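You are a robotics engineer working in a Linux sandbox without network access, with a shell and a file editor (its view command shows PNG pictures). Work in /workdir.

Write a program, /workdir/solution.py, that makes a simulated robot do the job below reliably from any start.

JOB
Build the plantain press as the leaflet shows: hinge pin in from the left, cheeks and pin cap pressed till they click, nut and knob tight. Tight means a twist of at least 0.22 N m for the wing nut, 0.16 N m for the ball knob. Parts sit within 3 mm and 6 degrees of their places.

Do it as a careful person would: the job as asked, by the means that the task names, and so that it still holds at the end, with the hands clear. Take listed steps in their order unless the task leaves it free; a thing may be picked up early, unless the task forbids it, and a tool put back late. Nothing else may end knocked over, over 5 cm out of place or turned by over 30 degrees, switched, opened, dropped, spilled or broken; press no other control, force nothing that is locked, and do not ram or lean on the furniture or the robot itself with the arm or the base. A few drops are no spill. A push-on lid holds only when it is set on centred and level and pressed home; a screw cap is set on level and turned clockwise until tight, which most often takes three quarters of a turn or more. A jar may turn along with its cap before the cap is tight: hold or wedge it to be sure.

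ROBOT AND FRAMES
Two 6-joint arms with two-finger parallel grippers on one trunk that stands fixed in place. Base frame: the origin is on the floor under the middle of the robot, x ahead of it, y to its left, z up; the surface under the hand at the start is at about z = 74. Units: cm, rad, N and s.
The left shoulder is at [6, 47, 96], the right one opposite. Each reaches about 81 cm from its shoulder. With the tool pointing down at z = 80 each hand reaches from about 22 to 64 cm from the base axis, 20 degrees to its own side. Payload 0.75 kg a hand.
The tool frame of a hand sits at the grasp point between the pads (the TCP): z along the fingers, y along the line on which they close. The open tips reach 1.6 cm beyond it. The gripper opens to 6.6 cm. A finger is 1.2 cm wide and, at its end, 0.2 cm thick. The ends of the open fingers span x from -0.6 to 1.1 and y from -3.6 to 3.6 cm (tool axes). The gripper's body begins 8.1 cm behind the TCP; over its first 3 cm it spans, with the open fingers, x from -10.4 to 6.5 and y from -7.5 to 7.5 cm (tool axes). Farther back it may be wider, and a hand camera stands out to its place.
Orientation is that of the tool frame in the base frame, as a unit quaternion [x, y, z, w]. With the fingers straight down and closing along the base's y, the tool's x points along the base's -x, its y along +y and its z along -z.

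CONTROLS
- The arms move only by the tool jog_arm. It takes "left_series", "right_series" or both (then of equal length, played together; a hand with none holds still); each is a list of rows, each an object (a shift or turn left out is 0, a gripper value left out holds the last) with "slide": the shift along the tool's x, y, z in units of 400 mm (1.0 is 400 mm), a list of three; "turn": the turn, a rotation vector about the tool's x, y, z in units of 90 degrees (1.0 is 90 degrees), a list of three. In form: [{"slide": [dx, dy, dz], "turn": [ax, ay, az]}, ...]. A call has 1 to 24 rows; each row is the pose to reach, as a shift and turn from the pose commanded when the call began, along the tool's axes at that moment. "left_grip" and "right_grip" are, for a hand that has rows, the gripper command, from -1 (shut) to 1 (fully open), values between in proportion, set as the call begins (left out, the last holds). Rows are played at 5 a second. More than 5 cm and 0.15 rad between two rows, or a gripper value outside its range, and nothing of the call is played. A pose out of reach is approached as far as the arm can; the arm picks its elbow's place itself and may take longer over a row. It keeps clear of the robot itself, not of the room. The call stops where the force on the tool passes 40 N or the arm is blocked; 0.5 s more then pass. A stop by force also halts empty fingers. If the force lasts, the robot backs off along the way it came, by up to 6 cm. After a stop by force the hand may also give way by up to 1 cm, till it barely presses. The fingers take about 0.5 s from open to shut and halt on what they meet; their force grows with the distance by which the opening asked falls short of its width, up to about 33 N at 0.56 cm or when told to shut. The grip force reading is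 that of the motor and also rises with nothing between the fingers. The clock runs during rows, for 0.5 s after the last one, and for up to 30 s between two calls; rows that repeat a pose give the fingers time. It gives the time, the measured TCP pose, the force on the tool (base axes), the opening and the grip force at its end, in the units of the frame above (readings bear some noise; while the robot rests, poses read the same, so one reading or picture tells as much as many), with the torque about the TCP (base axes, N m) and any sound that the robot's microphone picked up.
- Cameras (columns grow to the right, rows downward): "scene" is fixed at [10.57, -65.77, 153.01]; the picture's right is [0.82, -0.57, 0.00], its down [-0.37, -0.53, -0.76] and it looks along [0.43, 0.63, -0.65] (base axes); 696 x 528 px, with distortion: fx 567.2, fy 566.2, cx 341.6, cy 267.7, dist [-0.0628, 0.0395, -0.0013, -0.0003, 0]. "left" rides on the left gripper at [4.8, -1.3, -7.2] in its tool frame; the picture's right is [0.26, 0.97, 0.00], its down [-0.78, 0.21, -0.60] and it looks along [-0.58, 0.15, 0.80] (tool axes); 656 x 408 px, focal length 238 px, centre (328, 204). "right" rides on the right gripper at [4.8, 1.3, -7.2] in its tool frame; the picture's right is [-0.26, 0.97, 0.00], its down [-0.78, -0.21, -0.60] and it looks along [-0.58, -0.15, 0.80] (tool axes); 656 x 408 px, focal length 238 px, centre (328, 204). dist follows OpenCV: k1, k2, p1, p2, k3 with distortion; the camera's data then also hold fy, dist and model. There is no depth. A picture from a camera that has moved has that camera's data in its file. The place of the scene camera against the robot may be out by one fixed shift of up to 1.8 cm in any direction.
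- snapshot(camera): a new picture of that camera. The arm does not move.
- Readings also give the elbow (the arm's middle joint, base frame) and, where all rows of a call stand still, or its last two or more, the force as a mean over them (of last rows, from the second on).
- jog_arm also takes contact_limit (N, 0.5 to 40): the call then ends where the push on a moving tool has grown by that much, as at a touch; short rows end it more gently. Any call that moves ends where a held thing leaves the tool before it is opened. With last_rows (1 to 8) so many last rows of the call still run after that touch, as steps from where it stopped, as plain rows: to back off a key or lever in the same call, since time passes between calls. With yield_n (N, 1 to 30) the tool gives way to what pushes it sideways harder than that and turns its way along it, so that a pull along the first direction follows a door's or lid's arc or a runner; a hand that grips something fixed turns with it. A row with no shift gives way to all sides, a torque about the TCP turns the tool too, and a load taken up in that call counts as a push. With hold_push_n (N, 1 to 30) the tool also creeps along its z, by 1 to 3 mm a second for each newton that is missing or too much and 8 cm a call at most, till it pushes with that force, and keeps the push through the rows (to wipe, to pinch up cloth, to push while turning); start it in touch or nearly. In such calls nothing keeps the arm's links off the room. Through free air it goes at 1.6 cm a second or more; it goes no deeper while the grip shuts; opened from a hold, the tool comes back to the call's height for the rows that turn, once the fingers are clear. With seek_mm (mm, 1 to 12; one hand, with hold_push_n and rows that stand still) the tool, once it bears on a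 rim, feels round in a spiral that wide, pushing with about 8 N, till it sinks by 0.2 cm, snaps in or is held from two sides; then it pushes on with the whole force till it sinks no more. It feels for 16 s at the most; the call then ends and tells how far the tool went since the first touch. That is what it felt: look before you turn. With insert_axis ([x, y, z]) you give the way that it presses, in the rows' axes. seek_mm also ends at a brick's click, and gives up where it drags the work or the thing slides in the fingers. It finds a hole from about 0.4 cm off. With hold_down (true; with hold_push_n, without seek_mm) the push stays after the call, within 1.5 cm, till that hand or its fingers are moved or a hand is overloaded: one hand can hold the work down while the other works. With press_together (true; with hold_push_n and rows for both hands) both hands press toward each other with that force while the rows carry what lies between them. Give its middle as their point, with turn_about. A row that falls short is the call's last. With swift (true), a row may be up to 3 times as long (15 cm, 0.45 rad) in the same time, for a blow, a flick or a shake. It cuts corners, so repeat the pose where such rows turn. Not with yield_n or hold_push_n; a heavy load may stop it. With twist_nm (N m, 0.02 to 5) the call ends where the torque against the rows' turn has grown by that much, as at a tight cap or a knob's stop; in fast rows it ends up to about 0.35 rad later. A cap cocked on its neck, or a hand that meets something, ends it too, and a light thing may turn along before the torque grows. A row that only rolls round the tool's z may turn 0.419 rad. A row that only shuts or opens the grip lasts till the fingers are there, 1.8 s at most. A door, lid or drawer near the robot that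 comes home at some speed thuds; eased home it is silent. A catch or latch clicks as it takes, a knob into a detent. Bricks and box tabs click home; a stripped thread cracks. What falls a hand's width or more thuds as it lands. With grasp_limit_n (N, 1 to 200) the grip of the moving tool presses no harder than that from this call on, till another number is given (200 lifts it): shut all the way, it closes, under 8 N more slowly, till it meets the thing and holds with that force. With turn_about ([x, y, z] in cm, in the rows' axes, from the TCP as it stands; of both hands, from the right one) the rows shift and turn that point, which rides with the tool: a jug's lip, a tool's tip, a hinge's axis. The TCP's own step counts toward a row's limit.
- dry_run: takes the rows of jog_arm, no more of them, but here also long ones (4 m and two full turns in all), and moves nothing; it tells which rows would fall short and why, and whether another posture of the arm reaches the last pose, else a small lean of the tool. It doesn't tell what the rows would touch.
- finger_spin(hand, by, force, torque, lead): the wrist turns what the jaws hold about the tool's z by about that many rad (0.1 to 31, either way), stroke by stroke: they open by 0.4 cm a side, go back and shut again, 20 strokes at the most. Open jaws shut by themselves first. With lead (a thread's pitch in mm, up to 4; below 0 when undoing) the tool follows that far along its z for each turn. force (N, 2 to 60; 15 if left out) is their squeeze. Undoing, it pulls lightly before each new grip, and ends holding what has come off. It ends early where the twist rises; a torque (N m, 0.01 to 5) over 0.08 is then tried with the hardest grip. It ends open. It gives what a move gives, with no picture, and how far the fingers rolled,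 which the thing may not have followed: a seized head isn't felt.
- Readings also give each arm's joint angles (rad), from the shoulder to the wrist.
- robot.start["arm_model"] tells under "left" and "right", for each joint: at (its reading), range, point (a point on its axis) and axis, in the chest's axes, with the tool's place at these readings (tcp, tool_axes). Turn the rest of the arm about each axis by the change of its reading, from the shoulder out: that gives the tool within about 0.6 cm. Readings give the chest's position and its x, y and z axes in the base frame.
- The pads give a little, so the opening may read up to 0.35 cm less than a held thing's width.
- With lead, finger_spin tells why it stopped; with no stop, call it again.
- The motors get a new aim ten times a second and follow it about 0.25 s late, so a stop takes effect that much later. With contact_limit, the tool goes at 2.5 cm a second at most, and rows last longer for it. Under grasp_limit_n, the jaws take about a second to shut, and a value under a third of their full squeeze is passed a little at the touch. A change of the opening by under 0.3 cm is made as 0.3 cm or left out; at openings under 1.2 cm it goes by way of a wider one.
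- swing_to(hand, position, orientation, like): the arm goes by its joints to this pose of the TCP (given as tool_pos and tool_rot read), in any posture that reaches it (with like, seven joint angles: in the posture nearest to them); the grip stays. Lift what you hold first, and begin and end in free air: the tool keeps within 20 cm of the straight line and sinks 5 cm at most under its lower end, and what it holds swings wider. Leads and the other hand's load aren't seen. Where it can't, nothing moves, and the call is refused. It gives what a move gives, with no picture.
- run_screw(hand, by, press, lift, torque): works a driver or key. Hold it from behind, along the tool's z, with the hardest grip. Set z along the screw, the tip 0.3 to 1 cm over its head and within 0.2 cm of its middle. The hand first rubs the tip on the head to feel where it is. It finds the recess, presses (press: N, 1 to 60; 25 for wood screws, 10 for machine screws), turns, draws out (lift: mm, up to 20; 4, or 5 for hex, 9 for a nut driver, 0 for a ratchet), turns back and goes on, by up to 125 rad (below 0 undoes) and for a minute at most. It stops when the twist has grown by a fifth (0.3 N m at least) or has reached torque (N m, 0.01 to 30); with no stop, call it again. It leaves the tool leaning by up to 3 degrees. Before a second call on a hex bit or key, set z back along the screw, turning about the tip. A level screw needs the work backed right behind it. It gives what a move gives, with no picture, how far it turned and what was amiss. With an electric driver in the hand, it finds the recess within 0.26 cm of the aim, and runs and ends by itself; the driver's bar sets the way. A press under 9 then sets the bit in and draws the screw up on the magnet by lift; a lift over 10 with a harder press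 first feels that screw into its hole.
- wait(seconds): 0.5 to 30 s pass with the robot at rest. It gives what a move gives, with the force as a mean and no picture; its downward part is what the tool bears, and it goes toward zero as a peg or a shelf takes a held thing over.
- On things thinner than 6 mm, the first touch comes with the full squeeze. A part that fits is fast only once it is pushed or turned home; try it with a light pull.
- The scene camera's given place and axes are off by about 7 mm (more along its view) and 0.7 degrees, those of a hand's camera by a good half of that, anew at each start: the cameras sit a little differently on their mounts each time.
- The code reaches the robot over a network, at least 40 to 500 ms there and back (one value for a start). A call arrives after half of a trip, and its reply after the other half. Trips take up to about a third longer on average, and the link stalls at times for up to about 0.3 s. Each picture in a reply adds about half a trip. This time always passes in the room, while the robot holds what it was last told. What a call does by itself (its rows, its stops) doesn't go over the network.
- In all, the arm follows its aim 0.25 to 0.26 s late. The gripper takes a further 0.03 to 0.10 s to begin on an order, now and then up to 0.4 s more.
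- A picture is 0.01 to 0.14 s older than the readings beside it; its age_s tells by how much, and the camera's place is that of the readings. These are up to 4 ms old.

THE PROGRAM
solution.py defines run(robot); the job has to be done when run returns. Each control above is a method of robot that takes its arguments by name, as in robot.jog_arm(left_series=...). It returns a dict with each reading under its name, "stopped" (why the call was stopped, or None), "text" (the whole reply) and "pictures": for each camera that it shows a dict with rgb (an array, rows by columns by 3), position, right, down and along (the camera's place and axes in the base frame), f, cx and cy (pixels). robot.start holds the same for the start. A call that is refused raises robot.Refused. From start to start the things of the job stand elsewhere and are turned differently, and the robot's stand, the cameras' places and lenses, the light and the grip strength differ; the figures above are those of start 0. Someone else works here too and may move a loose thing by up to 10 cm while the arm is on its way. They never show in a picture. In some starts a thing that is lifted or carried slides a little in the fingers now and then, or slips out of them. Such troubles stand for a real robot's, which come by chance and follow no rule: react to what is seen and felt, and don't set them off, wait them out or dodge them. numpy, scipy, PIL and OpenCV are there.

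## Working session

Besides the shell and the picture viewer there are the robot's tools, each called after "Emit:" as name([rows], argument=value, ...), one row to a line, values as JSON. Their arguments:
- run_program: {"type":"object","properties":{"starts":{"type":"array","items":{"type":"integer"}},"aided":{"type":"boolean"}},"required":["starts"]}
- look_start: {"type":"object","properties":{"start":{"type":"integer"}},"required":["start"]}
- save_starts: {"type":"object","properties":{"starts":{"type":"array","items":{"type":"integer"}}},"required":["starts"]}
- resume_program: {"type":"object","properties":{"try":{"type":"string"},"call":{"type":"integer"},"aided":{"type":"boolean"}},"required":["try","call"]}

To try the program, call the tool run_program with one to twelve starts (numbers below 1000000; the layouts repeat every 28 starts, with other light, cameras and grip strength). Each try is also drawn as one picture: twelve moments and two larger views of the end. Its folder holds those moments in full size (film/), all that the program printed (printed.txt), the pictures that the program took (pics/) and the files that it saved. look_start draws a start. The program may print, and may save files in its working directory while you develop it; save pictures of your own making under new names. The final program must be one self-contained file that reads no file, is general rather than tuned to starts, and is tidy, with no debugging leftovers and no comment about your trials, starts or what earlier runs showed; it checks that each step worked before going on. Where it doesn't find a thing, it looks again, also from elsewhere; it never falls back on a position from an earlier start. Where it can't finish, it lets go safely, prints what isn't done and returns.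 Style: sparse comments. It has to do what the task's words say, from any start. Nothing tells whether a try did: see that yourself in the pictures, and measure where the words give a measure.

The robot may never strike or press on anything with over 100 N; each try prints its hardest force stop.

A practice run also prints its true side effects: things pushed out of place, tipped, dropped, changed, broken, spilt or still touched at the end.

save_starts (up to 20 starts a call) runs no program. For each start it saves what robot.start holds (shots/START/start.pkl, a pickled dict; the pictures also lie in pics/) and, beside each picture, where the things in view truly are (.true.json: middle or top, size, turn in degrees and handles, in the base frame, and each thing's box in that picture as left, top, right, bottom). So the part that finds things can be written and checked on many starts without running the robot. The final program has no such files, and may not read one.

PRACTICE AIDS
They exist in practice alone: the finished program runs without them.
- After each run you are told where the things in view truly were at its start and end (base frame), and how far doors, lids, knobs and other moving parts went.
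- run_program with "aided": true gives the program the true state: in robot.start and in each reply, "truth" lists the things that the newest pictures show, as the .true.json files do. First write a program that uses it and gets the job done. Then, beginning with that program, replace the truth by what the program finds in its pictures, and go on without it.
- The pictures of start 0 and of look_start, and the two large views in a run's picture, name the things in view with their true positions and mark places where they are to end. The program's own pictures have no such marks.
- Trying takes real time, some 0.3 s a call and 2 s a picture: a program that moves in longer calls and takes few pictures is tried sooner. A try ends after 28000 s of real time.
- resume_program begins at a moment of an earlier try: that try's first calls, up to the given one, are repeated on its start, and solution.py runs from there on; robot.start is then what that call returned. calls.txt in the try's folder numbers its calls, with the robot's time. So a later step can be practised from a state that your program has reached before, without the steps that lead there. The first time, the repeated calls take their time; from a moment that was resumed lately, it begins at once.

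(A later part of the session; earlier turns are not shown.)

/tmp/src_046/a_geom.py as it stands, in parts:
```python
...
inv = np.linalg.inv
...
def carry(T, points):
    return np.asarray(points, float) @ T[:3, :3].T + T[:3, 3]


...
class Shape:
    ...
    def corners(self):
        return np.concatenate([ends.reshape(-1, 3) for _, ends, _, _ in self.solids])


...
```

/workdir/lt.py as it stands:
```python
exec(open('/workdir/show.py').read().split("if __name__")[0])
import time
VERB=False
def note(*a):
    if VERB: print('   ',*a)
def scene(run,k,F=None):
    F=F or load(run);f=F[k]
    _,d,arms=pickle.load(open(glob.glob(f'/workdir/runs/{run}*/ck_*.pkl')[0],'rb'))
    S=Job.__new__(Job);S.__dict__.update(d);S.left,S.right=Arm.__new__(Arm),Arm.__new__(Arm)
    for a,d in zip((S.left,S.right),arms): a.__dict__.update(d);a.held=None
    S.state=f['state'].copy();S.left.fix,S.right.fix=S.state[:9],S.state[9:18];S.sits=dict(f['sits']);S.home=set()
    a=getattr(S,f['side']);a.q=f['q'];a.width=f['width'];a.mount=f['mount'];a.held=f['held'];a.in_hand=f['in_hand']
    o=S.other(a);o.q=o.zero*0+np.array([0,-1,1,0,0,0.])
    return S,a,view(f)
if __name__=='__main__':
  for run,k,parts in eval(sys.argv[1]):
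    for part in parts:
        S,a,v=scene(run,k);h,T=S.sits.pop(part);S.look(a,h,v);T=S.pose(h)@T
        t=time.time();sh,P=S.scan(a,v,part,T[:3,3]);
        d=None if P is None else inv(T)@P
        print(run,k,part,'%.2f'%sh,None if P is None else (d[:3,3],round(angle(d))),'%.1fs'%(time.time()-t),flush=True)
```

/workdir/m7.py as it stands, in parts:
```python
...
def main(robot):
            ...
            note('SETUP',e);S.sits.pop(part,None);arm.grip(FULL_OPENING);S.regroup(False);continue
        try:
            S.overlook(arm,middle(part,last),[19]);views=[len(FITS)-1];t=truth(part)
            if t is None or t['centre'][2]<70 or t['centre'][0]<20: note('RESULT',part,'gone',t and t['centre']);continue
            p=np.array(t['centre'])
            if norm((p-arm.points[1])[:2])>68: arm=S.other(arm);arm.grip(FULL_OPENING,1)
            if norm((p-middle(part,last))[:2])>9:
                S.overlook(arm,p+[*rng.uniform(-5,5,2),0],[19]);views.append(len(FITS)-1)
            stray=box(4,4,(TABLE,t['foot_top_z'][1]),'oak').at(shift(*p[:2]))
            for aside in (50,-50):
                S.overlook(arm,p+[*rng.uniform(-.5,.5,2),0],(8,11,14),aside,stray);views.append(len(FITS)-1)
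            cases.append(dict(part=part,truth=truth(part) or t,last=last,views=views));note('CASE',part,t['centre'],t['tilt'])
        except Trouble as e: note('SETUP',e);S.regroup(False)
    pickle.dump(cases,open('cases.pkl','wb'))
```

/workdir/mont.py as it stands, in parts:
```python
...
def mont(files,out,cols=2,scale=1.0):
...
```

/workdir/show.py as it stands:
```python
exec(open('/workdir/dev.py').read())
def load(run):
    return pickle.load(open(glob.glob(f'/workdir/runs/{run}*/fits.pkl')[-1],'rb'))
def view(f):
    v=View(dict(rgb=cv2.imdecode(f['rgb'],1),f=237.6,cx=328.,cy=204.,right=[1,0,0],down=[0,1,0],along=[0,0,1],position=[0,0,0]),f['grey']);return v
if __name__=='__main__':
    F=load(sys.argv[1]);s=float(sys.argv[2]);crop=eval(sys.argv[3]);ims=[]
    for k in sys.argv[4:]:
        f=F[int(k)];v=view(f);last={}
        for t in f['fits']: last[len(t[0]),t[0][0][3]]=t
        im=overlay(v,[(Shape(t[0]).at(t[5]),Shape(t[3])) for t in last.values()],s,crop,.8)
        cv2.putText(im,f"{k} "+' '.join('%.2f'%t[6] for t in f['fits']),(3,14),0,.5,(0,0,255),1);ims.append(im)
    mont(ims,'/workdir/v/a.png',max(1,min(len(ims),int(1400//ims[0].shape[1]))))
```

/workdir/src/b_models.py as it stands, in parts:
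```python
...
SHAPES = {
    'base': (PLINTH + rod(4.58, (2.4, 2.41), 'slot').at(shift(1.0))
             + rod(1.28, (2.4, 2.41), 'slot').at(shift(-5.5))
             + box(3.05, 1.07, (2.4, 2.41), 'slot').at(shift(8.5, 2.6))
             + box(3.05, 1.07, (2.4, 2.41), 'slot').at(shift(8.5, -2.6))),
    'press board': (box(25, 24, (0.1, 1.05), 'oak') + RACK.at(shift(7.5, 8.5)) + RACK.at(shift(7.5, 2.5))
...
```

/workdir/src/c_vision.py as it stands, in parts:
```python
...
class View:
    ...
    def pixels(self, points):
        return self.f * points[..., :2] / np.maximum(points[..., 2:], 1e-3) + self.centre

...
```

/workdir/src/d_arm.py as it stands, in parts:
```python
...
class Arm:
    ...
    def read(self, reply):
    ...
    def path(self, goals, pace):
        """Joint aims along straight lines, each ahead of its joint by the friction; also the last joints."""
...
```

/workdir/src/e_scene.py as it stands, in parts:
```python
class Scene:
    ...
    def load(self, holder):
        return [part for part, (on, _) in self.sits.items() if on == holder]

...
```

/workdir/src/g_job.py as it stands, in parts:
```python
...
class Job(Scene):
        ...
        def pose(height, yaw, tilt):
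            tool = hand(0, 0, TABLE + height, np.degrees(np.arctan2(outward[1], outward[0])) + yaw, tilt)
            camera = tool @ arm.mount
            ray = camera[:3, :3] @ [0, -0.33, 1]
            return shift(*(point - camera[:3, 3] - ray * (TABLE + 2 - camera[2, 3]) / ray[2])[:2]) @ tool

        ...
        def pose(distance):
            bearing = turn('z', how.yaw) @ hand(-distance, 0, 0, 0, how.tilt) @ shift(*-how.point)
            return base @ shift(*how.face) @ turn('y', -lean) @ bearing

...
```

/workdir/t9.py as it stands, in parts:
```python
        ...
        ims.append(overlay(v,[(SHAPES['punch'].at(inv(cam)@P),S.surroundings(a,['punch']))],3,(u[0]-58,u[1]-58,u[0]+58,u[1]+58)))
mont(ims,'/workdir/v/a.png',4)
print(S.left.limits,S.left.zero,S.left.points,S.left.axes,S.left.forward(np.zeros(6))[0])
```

View /workdir/runs/060_start40/film.png

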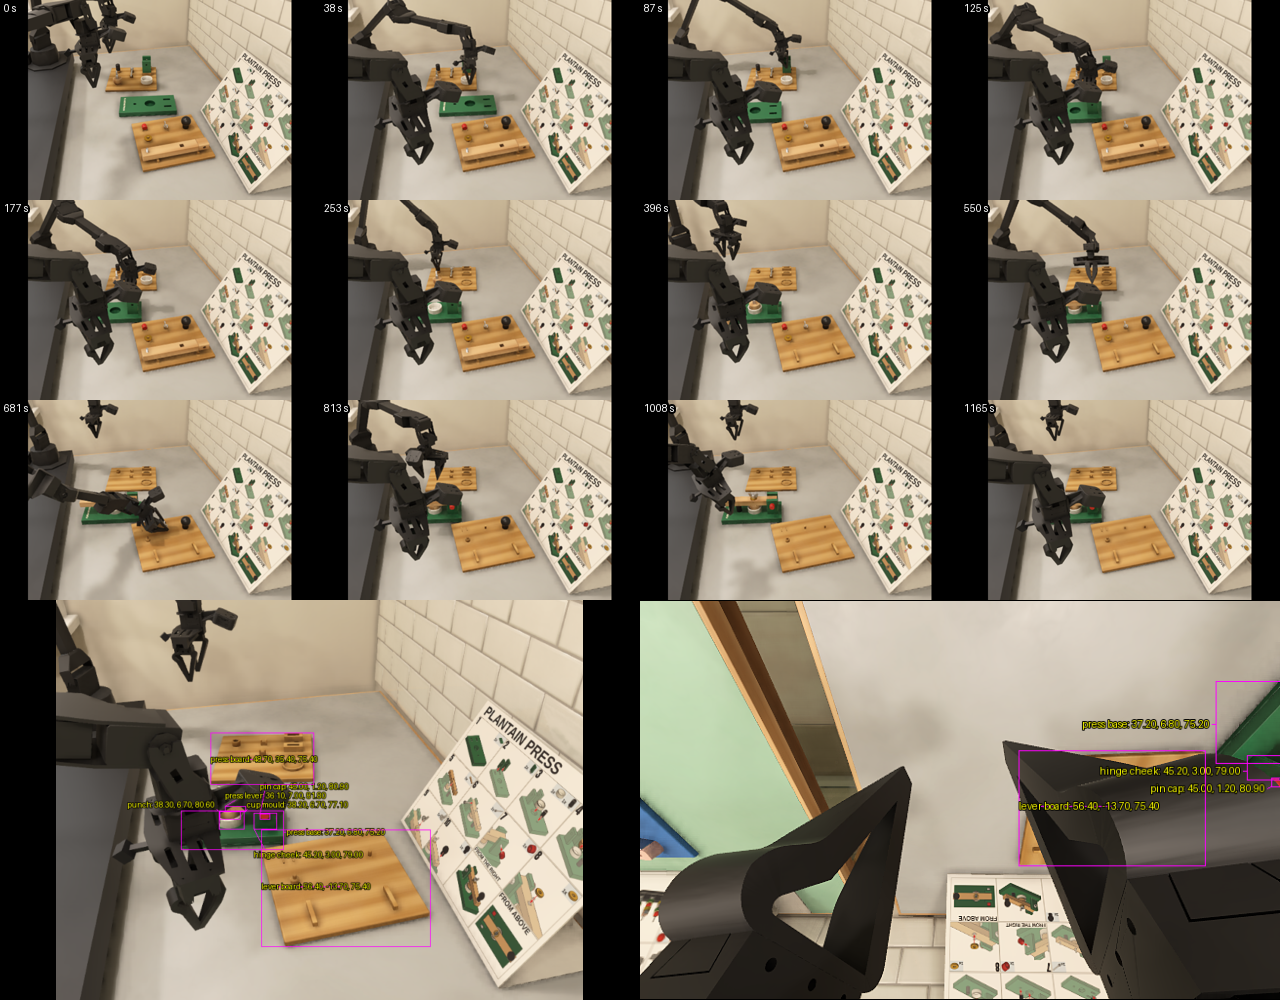

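```bash
cd /workdir; cp -r src src_bak060; grep -v "hold\|look\|over \|probe\|back \|drag\|calib" runs/060_start36/notes.txt | sed -n 1,200p | cut -c1-220 | grep -n -A28 "TROUBLE" | head -120
```

```text
70:[174 332s v57] TROUBLE the punch has left the fingers
71-[174 332s v57] checkpoint trouble punch 0
72-[181 344s v58] scan 0.63 [33.2 28.  73.8] 0.56 [33.2 27.9 73.8] 0.73 [34.9 28.4 76.4] 0.72 [34.9 28.4 76.4] 0.78 [35.  28.5 76.9] 0.55 [32.2 29.6 77.1]
73-[181 344s v58] scan square [0.8  0.79 0.79 0.75]
74-[183 353s v59] scan 0.57 [35.  28.4 76.8] 0.62 [33.  27.9 74.2] 0.62 [33.  27.9 74.2] 0.56 [35.  28.5 76. ] 0.62 [34.7 28.2 76.1] 0.55 [32.1 29.4 76.9] 0.58 [32.4 26.4 77.3]
75-[183 353s v59] scan square [0.61 0.58 0.6  0.62]
76-[183 353s v59] locate punch 0 0.77 0.67 [ 33.01  27.95  74.27   0.33  -4.42 -36.45]
77-[186 358s v60] scan 0.62 [33.  28.  74.1] 0.64 [33.1 28.  74. ] 0.56 [32.2 29.5 76.3] 0.54 [35.1 28.5 76. ] 0.39 [31.5 27.2 76.2] 0.70 [31.9 29.4 77. ] 0.60 [32.6 26.6 77.2] 0.55 [40.6 38.5 78.4] 0.58 [31.5 27.8 77. ]
78-[186 358s v60] scan square [0.7  0.77 0.75 0.76]
79-[188 366s v61] scan 0.69 [31.9 29.3 77. ] 0.52 [32.9 28.  74.1] 0.47 [32.9 28.  74. ] 0.69 [34.8 28.3 76. ] 0.46 [34.9 27.9 76. ] 0.56 [32.6 26.4 77. ] 0.70 [34.6 28.4 77.4] 0.51 [31.4 27.8 76.9]
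80-[188 366s v61] scan square [0.75 0.74 0.72 0.72]
81-[188 366s v61] locate punch 1 0.74 0.72 [ 34.54  28.36  77.44  99.49 -81.04 -40.59]
82-[191 372s v62] scan 0.45 [54.3 30.8 75.4] 0.49 [52.5 31.2 77.4] 0.43 [52.6 31.2 77.4] 0.56 [52.5 31.2 78.6] 0.38 [52.8 41.9 78.3]
83-[191 372s v62] scan square [0.56 0.47 0.51 0.48]
84-[191 372s v62] locate punch 2 0.53 0.72 [ 34.54  28.36  77.44  99.49 -81.04 -40.59]
85-[194 383s v63] scan 0.47 [51.8 29.9 78.8]
86-[194 383s v63] scan square [0.43 0.33 0.37 0.42]
87-[194 383s v63] locate punch 3 0.4 0.72 [ 34.54  28.36  77.44  99.49 -81.04 -40.59]
88-[194 383s v63] turning punch 17.1 left [ 32.28  27.76  77.05 -17.18 130.09   7.83] 4.43 49
89-[198 406s v64] find punch 0.5 [ -7.47   0.05   2.69  96.1  -89.33 -42.02]
90-[200 409s v65] find punch 0.15 [ -7.52   0.13   2.8   96.27 -89.1  -42.22]
91:[200 409s v65] TROUBLE the punch is not where it was
92-[200 409s v65] checkpoint trouble punch 1
93-[210 429s v66] scan 0.65 [34.1 28.5 77.9] 0.61 [33.  28.  74.1] 0.60 [33.1 27.9 74. ] 0.60 [32.1 29.5 76.3] 0.40 [32.7 26.1 76.2] 0.72 [31.8 29.4 77. ] 0.60 [32.4 26.4 77.2] 0.40 [40.3 38.4 78.5]
94-[210 429s v66] scan square [0.7  0.7  0.69 0.73]
95-[212 440s v67] scan 0.67 [31.8 29.3 77. ] 0.52 [33.1 27.7 74.1] 0.54 [33.  28.1 74. ] 0.63 [34.7 28.2 76. ] 0.63 [34.7 28.1 76. ] 0.57 [32.5 26.4 77.1] 0.70 [34.4 28.4 77.4] 0.45 [31.4 27.8 76.9]
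96-[212 440s v67] scan square [0.77 0.72 0.71 0.72]
97-[212 440s v67] locate punch 0 0.7 0.72 [ 34.45  28.37  77.41  98.65 -81.5  -41.28]
98-[215 446s v68] scan 0.53 [33.8 28.2 78. ] 0.46 [33.  27.7 74. ] 0.47 [33.  27.9 74. ] 0.58 [32.2 29.5 76.3] 0.55 [34.9 27.9 76.2] 0.61 [32.1 26.5 77.3] 0.71 [31.9 29.4 77.1] 0.45 [34.1 33.7 78.6]
99-[215 446s v68] scan square [0.74 0.76 0.76 0.73]
100-[217 456s v69] scan 0.68 [32.  29.5 77. ] 0.53 [32.9 28.1 74. ] 0.52 [32.9 28.1 74. ] 0.54 [35.  28.4 76. ] 0.63 [34.7 28.2 76. ] 0.55 [32.  29.5 77. ] 0.56 [32.2 26.5 77.3] 0.46 [31.3 27.9 77. ]
101-[217 456s v69] scan square [0.59 0.61 0.58 0.56]
102-[217 456s v69] locate punch 1 0.73 0.72 [ 34.45  28.37  77.41  98.65 -81.5  -41.28]
103-[220 462s v70] scan 0.74 [34.3 28.4 77.6] 0.45 [33.1 28.  74.1] 0.76 [34.8 28.3 76.1] 0.48 [32.4 29.5 76.2] 0.76 [34.8 28.3 77. ] 0.77 [34.7 28.5 77. ] 0.41 [47.7 39.9 78.6]
104-[220 462s v70] scan square [0.81 0.78 0.76 0.75]
105-[222 472s v71] scan 0.63 [34.5 28.4 77.3] 0.59 [33.  28.  74.2] 0.61 [33.  28.  74.2] 0.52 [34.8 28.3 76.2] 0.49 [34.8 27.9 76.1] 0.64 [31.9 29.4 76.9] 0.53 [32.2 26.4 77.3]
106-[222 472s v71] scan square [0.68 0.67 0.69 0.69]
107-[222 472s v71] locate punch 2 0.78 0.72 [ 34.45  28.37  77.41  98.65 -81.5  -41.28]
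108-[225 478s v72] scan 0.56 [33.9 27.9 78.1] 0.54 [31.6 28.8 77.3] 0.41 [41.1 -2.7 77.3]
109-[225 478s v72] scan square [0.58 0.54 0.56 0.55]
110-[227 490s v73] scan 0.72 [34.1 28.5 78.1] 0.53 [33.  27.9 74.2] 0.53 [33.  27.9 74.2] 0.58 [34.8 28.2 76. ] 0.61 [34.7 28.2 76.1] 0.60 [32.  29.4 77. ] 0.62 [32.  26.5 77.3]
111-[227 490s v73] scan square [0.66 0.67 0.68 0.67]
112-[227 490s v73] locate punch 3 0.63 0.72 [ 34.45  28.37  77.41  98.65 -81.5  -41.28]
113-[227 490s v73] turning punch 17.18 left [ 32.16  27.79  77.04 -16.28 130.18   7.42] 4.43 49
114-[231 510s v74] find punch 0.42 [ -7.55  -0.06   2.6   91.32 -90.24 -43.38]
115-[233 513s v75] find punch 0.23 [ -6.81   0.2    2.31  94.21 -87.81 -44.27]
116:[233 513s v75] TROUBLE the punch is not where it was
117-[233 513s v75] checkpoint trouble punch 2
118-[241 530s v76] scan 0.75 [34.3 28.4 77.5] 0.60 [32.9 28.  74.1] 0.60 [34.6 28.3 76.2] 0.59 [32.  29.5 76.4] 0.70 [31.8 29.4 77. ] 0.67 [32.3 26.5 77.3]
119-[241 530s v76] scan square [0.66 0.76 0.69 0.67]
120-[243 540s v77] scan 0.76 [34.2 28.5 77.6] 0.59 [32.9 28.  74.2] 0.64 [32.9 28.  74.2] 0.55 [34.8 28.3 76.1] 0.50 [34.7 28.  76.1] 0.41 [35.2 28.5 76.9] 0.58 [32.2 26.4 77.3]
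121-[243 540s v77] scan square [0.72 0.72 0.69 0.72]
122-[243 540s v77] locate punch 0 0.81 0.78 [  34.18   28.47   77.59   85.97 -106.54  -17.09]
123-[246 546s v78] scan 0.60 [34.4 28.3 77.5] 0.49 [32.9 27.8 74.1] 0.56 [32.1 29.5 76.3] 0.59 [31.  28.  76.3] 0.77 [31.3 28.7 77.3] 0.64 [32.2 26.5 77.2] 0.43 [34.1 33.7 78.5]
124-[246 546s v78] scan square [0.82 0.79 0.84 0.85]
125-[248 556s v79] scan 0.73 [31.5 28.7 77. ] 0.54 [32.7 28.1 74.1] 0.53 [32.8 28.1 74. ] 0.43 [35.3 28.4 75.8] 0.63 [34.6 28.4 76.1] 0.68 [34.4 28.5 77.4] 0.55 [32.3 26.5 77.1] 0.44 [31.4 27.5 76.9]
126-[248 556s v79] scan square [0.72 0.69 0.69 0.7 ]
127-[248 556s v79] locate punch 1 0.82 0.79 [ 31.51  28.66  77.   137.69  24.99  60.55]
128-[251 561s v80] scan 0.87 [34.7 28.4 77. ] 0.47 [33.  27.9 73.9] 0.72 [34.8 28.5 76.1] 0.43 [32.4 29.5 76.4] 0.79 [34.8 28.5 77. ] 0.48 [47.8 38.5 78.7] 0.49 [31.7 29.2 77.1]
129-[251 561s v80] scan square [0.83 0.74 0.83 0.76]
130-[253 572s v81] scan 0.62 [34.5 28.5 77.2] 0.61 [32.9 28.  74.2] 0.61 [32.9 28.  74.2] 0.54 [34.8 28.4 76.1] 0.52 [34.8 28.  76.1] 0.60 [32.  29.5 77.1] 0.59 [32.  26.6 77.2]
131-[253 572s v81] scan square [0.57 0.57 0.58 0.6 ]
132-[253 572s v81] locate punch 2 0.88 0.79 [ 31.51  28.66  77.   137.69  24.99  60.55]
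133-[253 572s v81] turning punch 15.81 left [  33.7    27.8    76.47  -30.83 -163.32   -3.79] 4.43 -14
134-[256 584s v82] find punch 0.56 [ -9.53   0.68   1.82 137.41  17.82  57.93]
135-[258 587s v83] find punch 0.57 [ -9.5    0.73   1.8  137.54  17.88  57.94]
136-[259 590s v83] at grip [-0.02  0.04  0.09 -0.12  0.04 -0.34]
137-[260 592s v83] width 4.34
138-[262 596s v84] rest punch 14.04 [ 26.23  23.4   78.59 135.58   2.06  51.81] [  28.06   21.92   77.96  -57.02 -156.65   -7.  ]
139-[267 609s v85] put [-0.21 -0.19  0.1   0.13  0.02 -0.05] [-0.2  0.7  0.2]
140-[272 618s v86] scan 0.78 [26.1 24.1 78.2] 0.59 [27.6 22.9 74.2] 0.57 [27.6 23.1 73.9] 0.72 [29.1 22.4 76.1] 0.71 [29.1 22.6 77.4] 0.57 [25.9 22.8 77.1]
141-[272 618s v86] scan square [0.73 0.73 0.74 0.73]
142-[274 629s v87] scan 0.67 [26.3 24.1 78.1] 0.48 [27.6 22.9 74. ] 0.50 [27.5 22.9 73.9] 0.67 [29.1 22.4 76.1] 0.42 [27.7 24.7 76.4] 0.41 [27.6 24.7 76.4] 0.61 [29.  22.5 77.5] 0.44 [25.7 23.4 77.2] 0.54 [27.5 24.7 76.8] 0.
143-[274 629s v87] scan square [0.69 0.69 0.69 0.67]
144-[274 629s v87] locate punch 0 0.79 0.7 [ 29.1   22.37  76.11  34.33 -79.34 -79.85]
```

```bash
cd /workdir; cat > bm.py <<'E'
exec(open('/workdir/lt.py').read().split("if __name__=='__main__':\n  for run,k")[0])
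def cases():
    out=[]
    for d in sorted(glob.glob('/workdir/runs/059_start*')):
        if os.path.exists(d+'/cases.pkl'):
            for c in pickle.load(open(d+'/cases.pkl','rb')): c['run']=d.split('/')[-1];out.append(c)
    return out
_F={}
def getF(run):
    if run not in _F: _F[run]=load(run)
    return _F[run]
def crop_at(S,a,v,p,size=12,px=220):
    c=carry(inv(a.pose@a.mount),p);uv=v.pixels(c);h=size/2*v.f/c[2];s=px/(2*h)
    M=np.array([[s,0,px/2-s*uv[0]],[0,s,px/2-s*uv[1]]]);return cv2.warpAffine(v.rgb[...,::-1].copy(),M,(px,px),flags=cv2.INTER_CUBIC),M
E
cat > b1.py <<'E'
exec(open('/workdir/bm.py').read())
C=cases();want=sys.argv[1:];ims=[]
for i,c in enumerate(C):
    t=c['truth']
    if any(w in c['part'] for w in want):
        print(i,c['run'],c['part'],t['centre'],t['yaw'],t['tilt'],t['foot_top_z'],c['views'],t['size'] if 'size' in t else '')
        for k in c['views'][-3:]:
            S,a,v=scene(c['run'],k,getF(c['run']));im,_=crop_at(S,a,v,np.array(t['centre']),max(7,1.6*np.ptp(SHAPES[c['part']].corners(),axis=0).max()))
            cv2.putText(im,f"{i} t{t['tilt']}",(3,14),0,.5,(0,0,255),1);ims.append(im)
mont(ims,'/workdir/v/a.png',6)
print(t)
E
python3 b1.py nut
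```

```text
4 059_start13 nut [43.1, 3.4, 77.5] -102.0 0 [76.4, 78.5] [35, 36, 37] [4.1, 1.8, 2.1]
11 059_start14 nut [40.1, 4.7, 77.5] -126.0 0 [76.4, 78.5] [31, 32, 33] [4.1, 1.8, 2.1]
17 059_start15 nut [43.0, -3.3, 76.3] 86.0 180 [75.2, 77.3] [32, 33, 34] [4.1, 1.8, 2.1]
22 059_start16 nut [44.6, 0.4, 75.0] -180.0 82 [73.1, 76.8] [30, 31, 32] [4.1, 1.8, 2.1]
29 059_start17 nut [41.1, -2.6, 74.9] 146.0 85 [73.2, 76.7] [31, 32, 33] [4.1, 1.8, 2.1]
35 059_start18 nut [44.1, -0.8, 75.3] 51.0 18 [73.5, 77.0] [33, 34, 35] [4.1, 1.8, 2.1]
42 059_start19 nut [39.7, 1.6, 77.5] -83.0 0 [76.4, 78.5] [32, 33, 34] [4.1, 1.8, 2.1]
49 059_start20 nut [41.4, 0.7, 77.5] -83.0 0 [76.4, 78.5] [32, 33, 34] [4.1, 1.8, 2.1]
56 059_start21 nut [46.4, -11.8, 76.0] -144.0 124 [74.6, 77.3] [33, 34, 35, 36] [4.1, 1.8, 2.1]
{'name': 'ball knob', 'centre': [48.4, -2.3, 77.7], 'size': [3.7, 3.7, 5.0], 'yaw': -81.0, 'tilt': 0, 'foot_top_z': [75.2, 80.2]}
```

View /workdir/v/a.png

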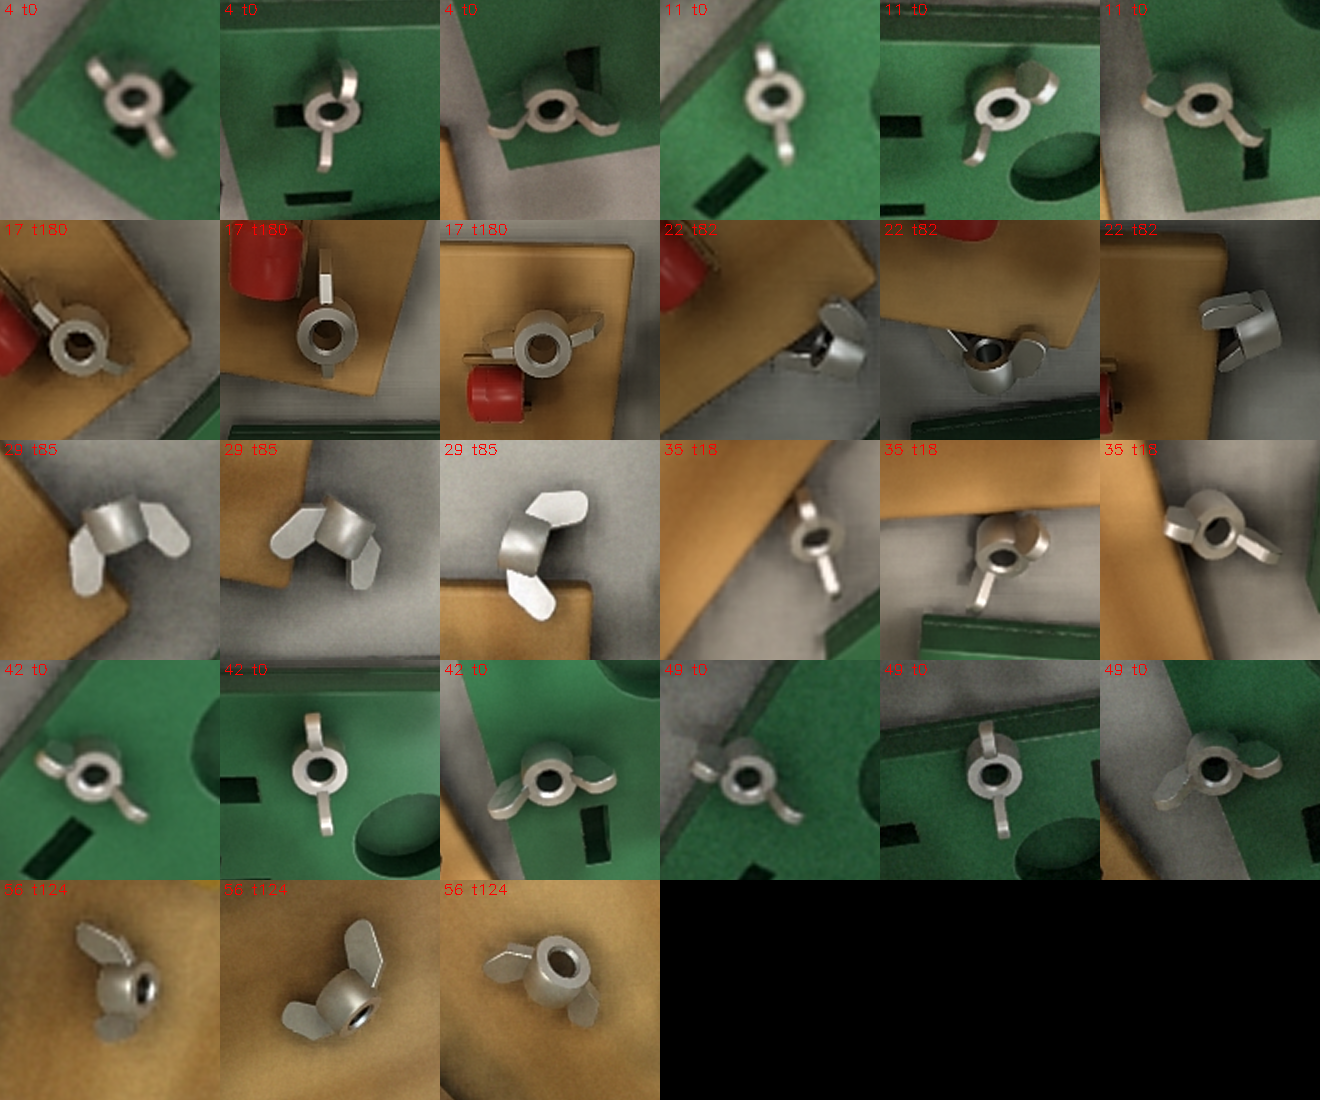

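```bash
cd /workdir; python3 b1.py cheek stop | cut -c1-120; cp v/a.png v/b.png;  python3 b1.py washer cap | cut -c1-120; python3 -c "
import cv2
for n in 'ab':
    im=cv2.imread(f'/workdir/v/{n}.png');cv2.imwrite(f'/workdir/v/{n}.png',cv2.resize(im,None,fx=.7,fy=.7,interpolation=cv2.INTER_AREA))"
```

```text
0 059_start12 right cheek [65.2, 32.4, 74.7] 66.0 90 [74.0, 75.4] [20, 21, 22, 23] [1.4, 4.4, 8.0]
1 059_start12 stop [32.1, 32.1, 75.1] -104.0 90 [73.5, 76.7] [27, 28, 29] [2.2, 2.2, 4.7]
2 059_start13 right cheek [39.4, 11.3, 78.6] -80.0 90 [76.4, 80.9] [23, 24, 25] [1.4, 4.4, 8.0]
3 059_start13 stop [30.7, 23.8, 75.1] -98.0 90 [73.7, 76.5] [29, 30, 31] [2.2, 2.2, 4.7]
9 059_start14 right cheek [64.3, 34.3, 75.6] 1.0 96 [74.0, 77.2] [19, 20, 21] [1.4, 4.4, 8.0]
10 059_start14 stop [42.9, 36.1, 76.3] -85.0 90 [75.1, 77.5] [25, 26, 27] [2.2, 2.2, 4.7]
15 059_start15 left cheek [59.8, 21.8, 77.4] -121.0 90 [75.2, 79.6] [20, 21, 22] [1.4, 4.4, 8.0]
16 059_start15 stop [45.6, 42.2, 76.3] -88.0 91 [74.7, 77.8] [26, 27, 28] [2.2, 2.2, 4.7]
20 059_start16 right cheek [56.7, 33.1, 77.4] -63.0 90 [75.2, 79.6] [18, 19, 20] [1.4, 4.4, 8.0]
21 059_start16 stop [31.3, 28.1, 75.1] -85.0 90 [73.8, 76.4] [24, 25, 26] [2.2, 2.2, 4.7]
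27 059_start17 left cheek [66.1, 35.1, 78.2] -38.0 121 [75.2, 81.3] [19, 20, 21] [1.4, 4.4, 8.0]
28 059_start17 stop [50.4, 33.7, 76.3] 173.0 90 [74.8, 77.8] [25, 26, 27] [2.2, 2.2, 4.7]
33 059_start18 right cheek [58.7, 17.9, 74.7] 2.0 90 [74.0, 75.4] [20, 21, 22, 23] [1.4, 4.4, 8.0]
34 059_start18 stop [42.0, 33.7, 76.3] 166.0 90 [74.8, 77.8] [27, 28, 29] [2.2, 2.2, 4.7]
40 059_start19 right cheek [47.6, 31.6, 77.4] -105.0 90 [75.2, 79.6] [19, 20, 21] [1.4, 4.4, 8.0]
41 059_start19 stop [48.9, 74.0, 75.1] 70.0 90 [73.9, 76.3] [25, 26, 27, 28] [2.2, 2.2, 4.7]
47 059_start20 left cheek [54.8, 39.8, 78.7] -70.0 60 [74.8, 82.6] [19, 20, 21] [1.4, 4.4, 8.0]
48 059_start20 stop [45.9, 23.3, 75.1] -167.0 90 [73.8, 76.4] [25, 26, 27, 28] [2.2, 2.2, 4.7]
54 059_start21 right cheek [56.7, 40.0, 76.7] 175.0 90 [75.2, 78.3] [21, 22, 23] [1.4, 4.4, 8.0]
55 059_start21 stop [47.6, 38.1, 76.3] -89.0 90 [75.2, 77.4] [27, 28, 29] [2.2, 2.2, 4.7]
{'name': 'ball knob', 'centre': [48.4, -2.3, 77.7], 'size': [3.7, 3.7, 5.0], 'yaw': -81.0, 'tilt': 0, 'foot_top_z': [75.
5 059_start13 washer [40.7, -0.2, 74.2] -46.0 0 [74.0, 74.5] [41, 42, 43] [2.8, 2.7, 0.5]
6 059_start13 cap [43.3, -5.8, 74.9] -110.0 0 [74.0, 75.8] [47, 48, 49] [2.0, 2.0, 1.8]
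12 059_start14 cap [48.7, -15.9, 76.2] 136.0 90 [75.2, 77.3] [41, 42, 43, 44] [2.0, 2.0, 1.8]
18 059_start15 washer [38.5, 2.7, 76.6] -106.0 0 [76.4, 76.9] [38, 39, 40] [2.8, 2.7, 0.5]
19 059_start15 cap [46.1, 0.3, 75.0] -100.0 90 [73.8, 76.2] [44, 45, 46] [2.0, 2.0, 1.8]
23 059_start16 washer [38.2, 5.0, 76.6] -108.0 0 [76.4, 76.9] [36, 37, 38] [2.8, 2.7, 0.5]
24 059_start16 cap [69.3, -1.8, 75.0] 175.0 90 [73.6, 76.4] [42, 43, 44, 45] [2.0, 2.0, 1.8]
30 059_start17 washer [40.5, -0.3, 74.6] -128.0 18 [73.9, 75.4] [37, 38, 39] [2.8, 2.7, 0.5]
31 059_start17 cap [50.2, 1.2, 75.0] -129.0 90 [73.9, 76.1] [43, 44, 45] [2.0, 2.0, 1.8]
36 059_start18 washer [39.5, -2.9, 75.4] -93.0 0 [75.2, 75.7] [39, 40, 41] [2.8, 2.7, 0.5]
37 059_start18 cap [41.5, 1.9, 74.9] 107.0 180 [74.0, 75.8] [45, 46, 47] [2.0, 2.0, 1.8]
43 059_start19 washer [36.8, -5.7, 75.7] -101.0 10 [75.1, 76.2] [38, 39, 40] [2.8, 2.7, 0.5]
44 059_start19 cap [47.2, -18.7, 76.2] 88.0 90 [74.8, 77.6] [44, 45, 46, 47] [2.0, 2.0, 1.8]
50 059_start20 washer [40.3, -5.5, 75.4] -81.0 0 [75.2, 75.7] [38, 39, 40] [2.8, 2.7, 0.5]
51 059_start20 cap [44.9, -3.4, 74.9] 76.0 0 [74.0, 75.8] [44, 45, 46] [2.0, 2.0, 1.8]
57 059_start21 washer [40.3, -8.7, 75.4] -82.0 0 [75.2, 75.7] [40, 41, 42] [2.8, 2.7, 0.5]
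58 059_start21 cap [36.8, -20.6, 75.0] 115.0 90 [73.8, 76.2] [46, 47, 48, 49] [2.0, 2.0, 1.8]
{'name': 'ball knob', 'centre': [48.4, -2.3, 77.7], 'size': [3.7, 3.7, 5.0], 'yaw': -81.0, 'tilt': 0, 'foot_top_z': [75.
```

View /workdir/v/b.png

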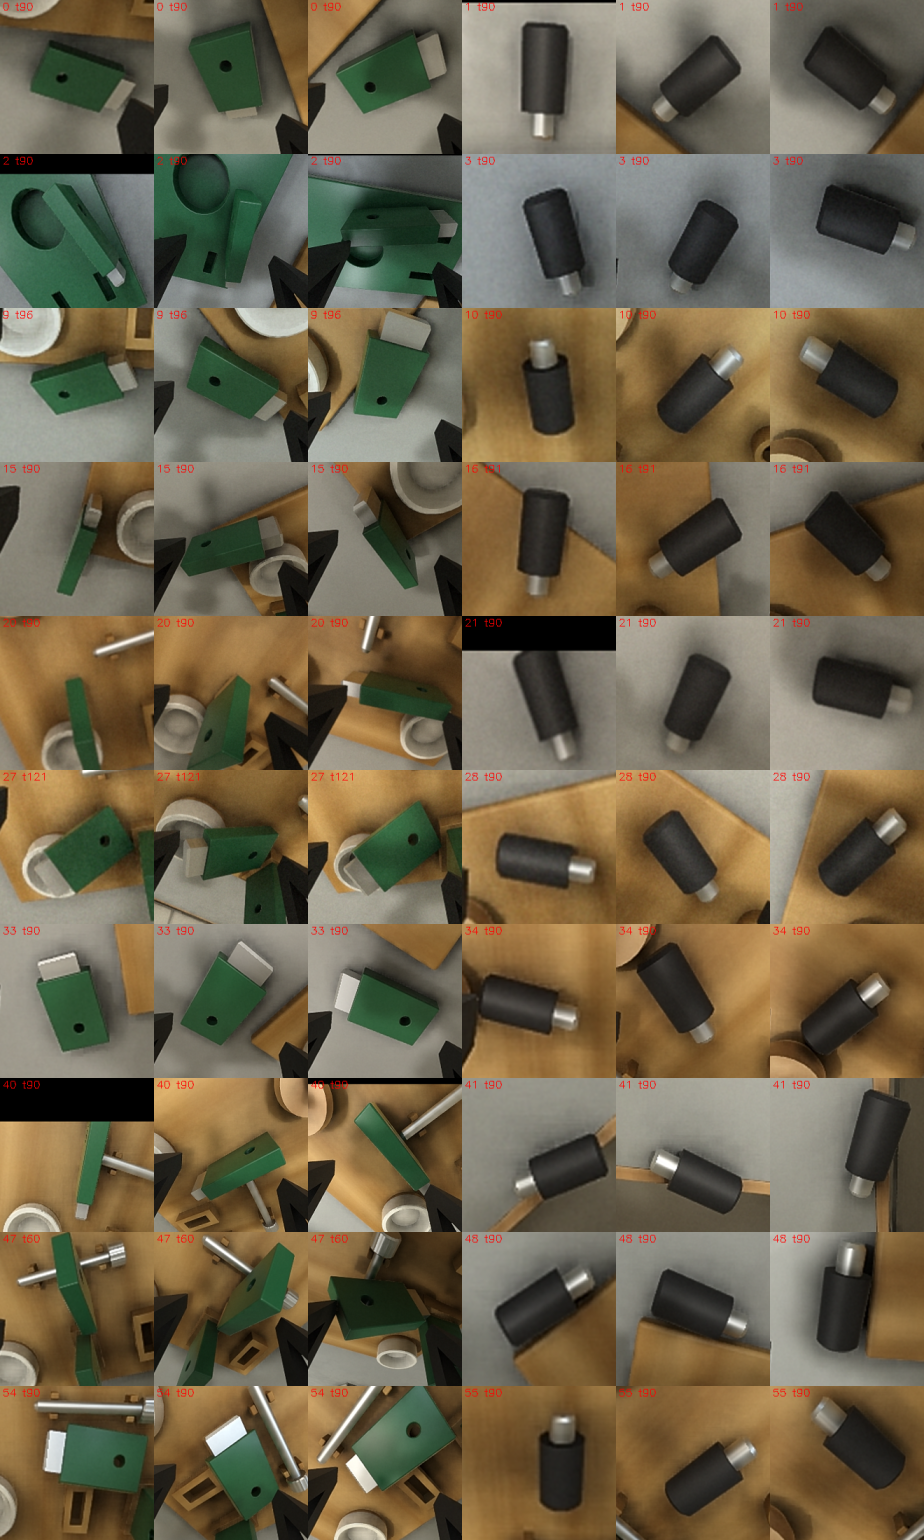

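View /workdir/v/a.png

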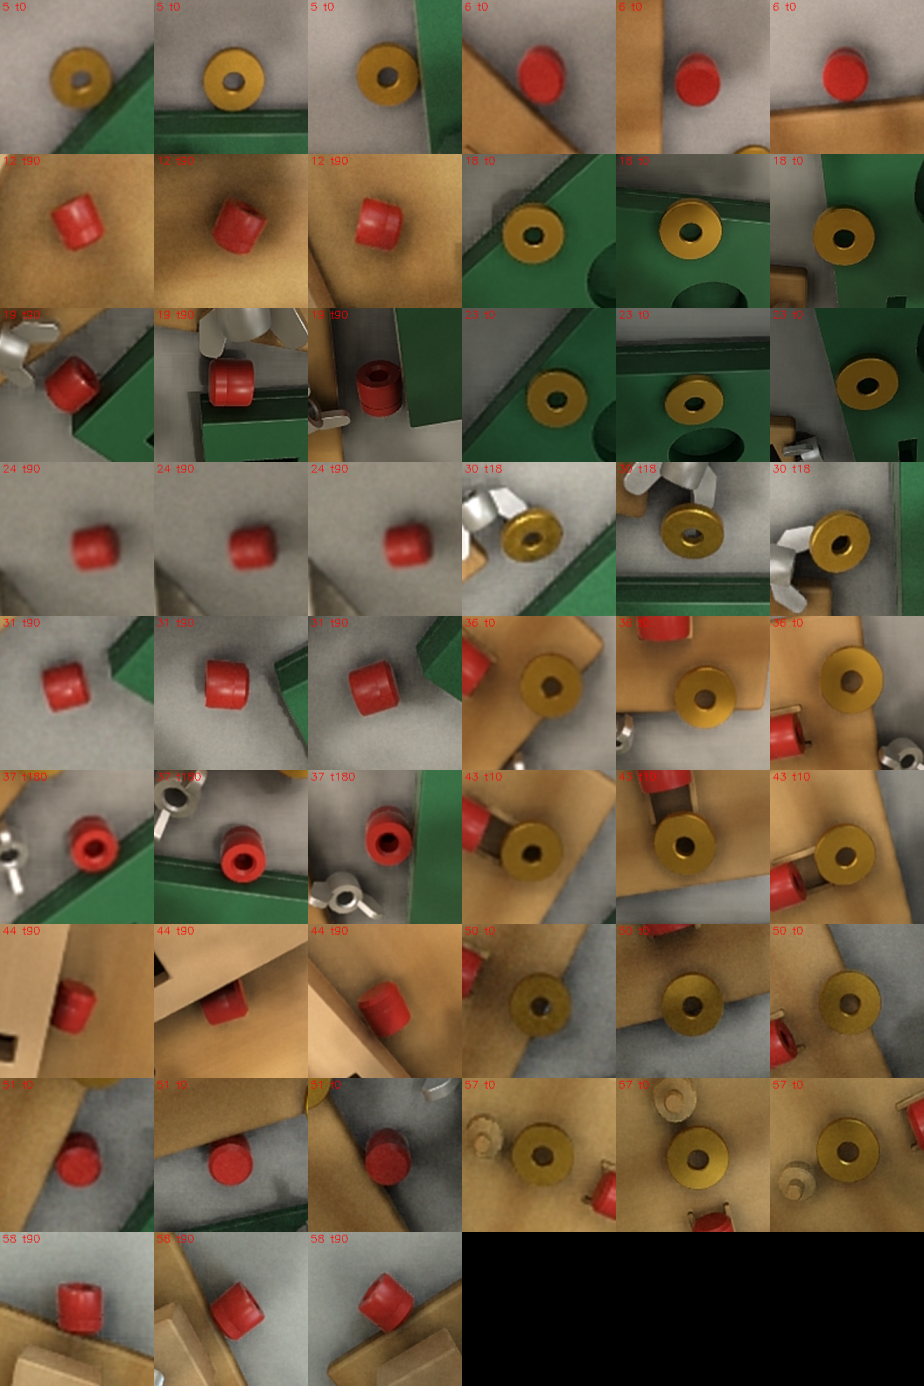

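```bash
cd /workdir; python3 b1.py punch cup pin knob | cut -c1-120; python3 -c "
import cv2
for n in 'a':
    im=cv2.imread(f'/workdir/v/{n}.png');cv2.imwrite(f'/workdir/v/{n}.png',cv2.resize(im,None,fx=.7,fy=.7,interpolation=cv2.INTER_AREA))"
```

```text
7 059_start13 punch [33.4, 22.2, 76.9] 73.0 65 [72.7, 81.2] [53, 54, 55] [4.4, 4.4, 7.3]
8 059_start13 knob [30.0, -5.4, 75.7] -101.0 78 [72.6, 78.8] [59, 60, 61, 62] [3.7, 3.7, 5.0]
13 059_start14 cup [54.4, 25.5, 76.5] -98.0 0 [75.2, 77.8] [48, 49, 50] [5.8, 5.8, 2.6]
14 059_start14 knob [40.9, -3.6, 77.1] 150.0 74 [73.8, 80.3] [54, 55, 56, 57] [3.7, 3.7, 5.0]
25 059_start16 pin [55.7, 38.4, 75.9] -12.0 94 [74.5, 77.3] [49, 50, 51, 52] [1.8, 1.8, 9.2]
26 059_start16 knob [59.9, 9.7, 75.7] 163.0 78 [72.6, 78.8] [56, 57, 58, 59] [3.7, 3.7, 5.0]
32 059_start17 knob [55.2, -8.6, 76.9] -13.0 77 [74.1, 79.7] [52, 53, 54] [3.7, 3.7, 5.0]
38 059_start18 cup [49.2, 16.7, 75.3] -28.0 0 [74.0, 76.6] [51, 52, 53] [5.8, 5.8, 2.6]
39 059_start18 knob [21.4, -0.9, 75.7] -178.0 77 [72.9, 78.5] [57, 58, 59, 60] [3.7, 3.7, 5.0]
45 059_start19 cup [38.0, 21.0, 75.3] 80.0 180 [74.0, 76.6] [51, 52, 53, 54] [5.8, 5.8, 2.6]
46 059_start19 knob [46.9, -9.4, 76.9] -17.0 77 [74.0, 79.8] [58, 59, 60] [3.7, 3.7, 5.0]
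52 059_start20 punch [44.0, 21.8, 76.2] -5.0 90 [73.5, 78.9] [50, 51, 52, 53] [4.4, 4.4, 7.3]
53 059_start20 knob [52.4, -8.1, 77.7] -81.0 0 [75.2, 80.2] [57, 58, 59] [3.7, 3.7, 5.0]
59 059_start21 pin [48.8, 21.6, 75.4] 52.0 103 [73.3, 77.4] [53, 54, 55] [1.8, 1.8, 9.2]
60 059_start21 knob [48.4, -2.3, 77.7] -81.0 0 [75.2, 80.2] [59, 60, 61] [3.7, 3.7, 5.0]
{'name': 'ball knob', 'centre': [48.4, -2.3, 77.7], 'size': [3.7, 3.7, 5.0], 'yaw': -81.0, 'tilt': 0, 'foot_top_z': [75.
```

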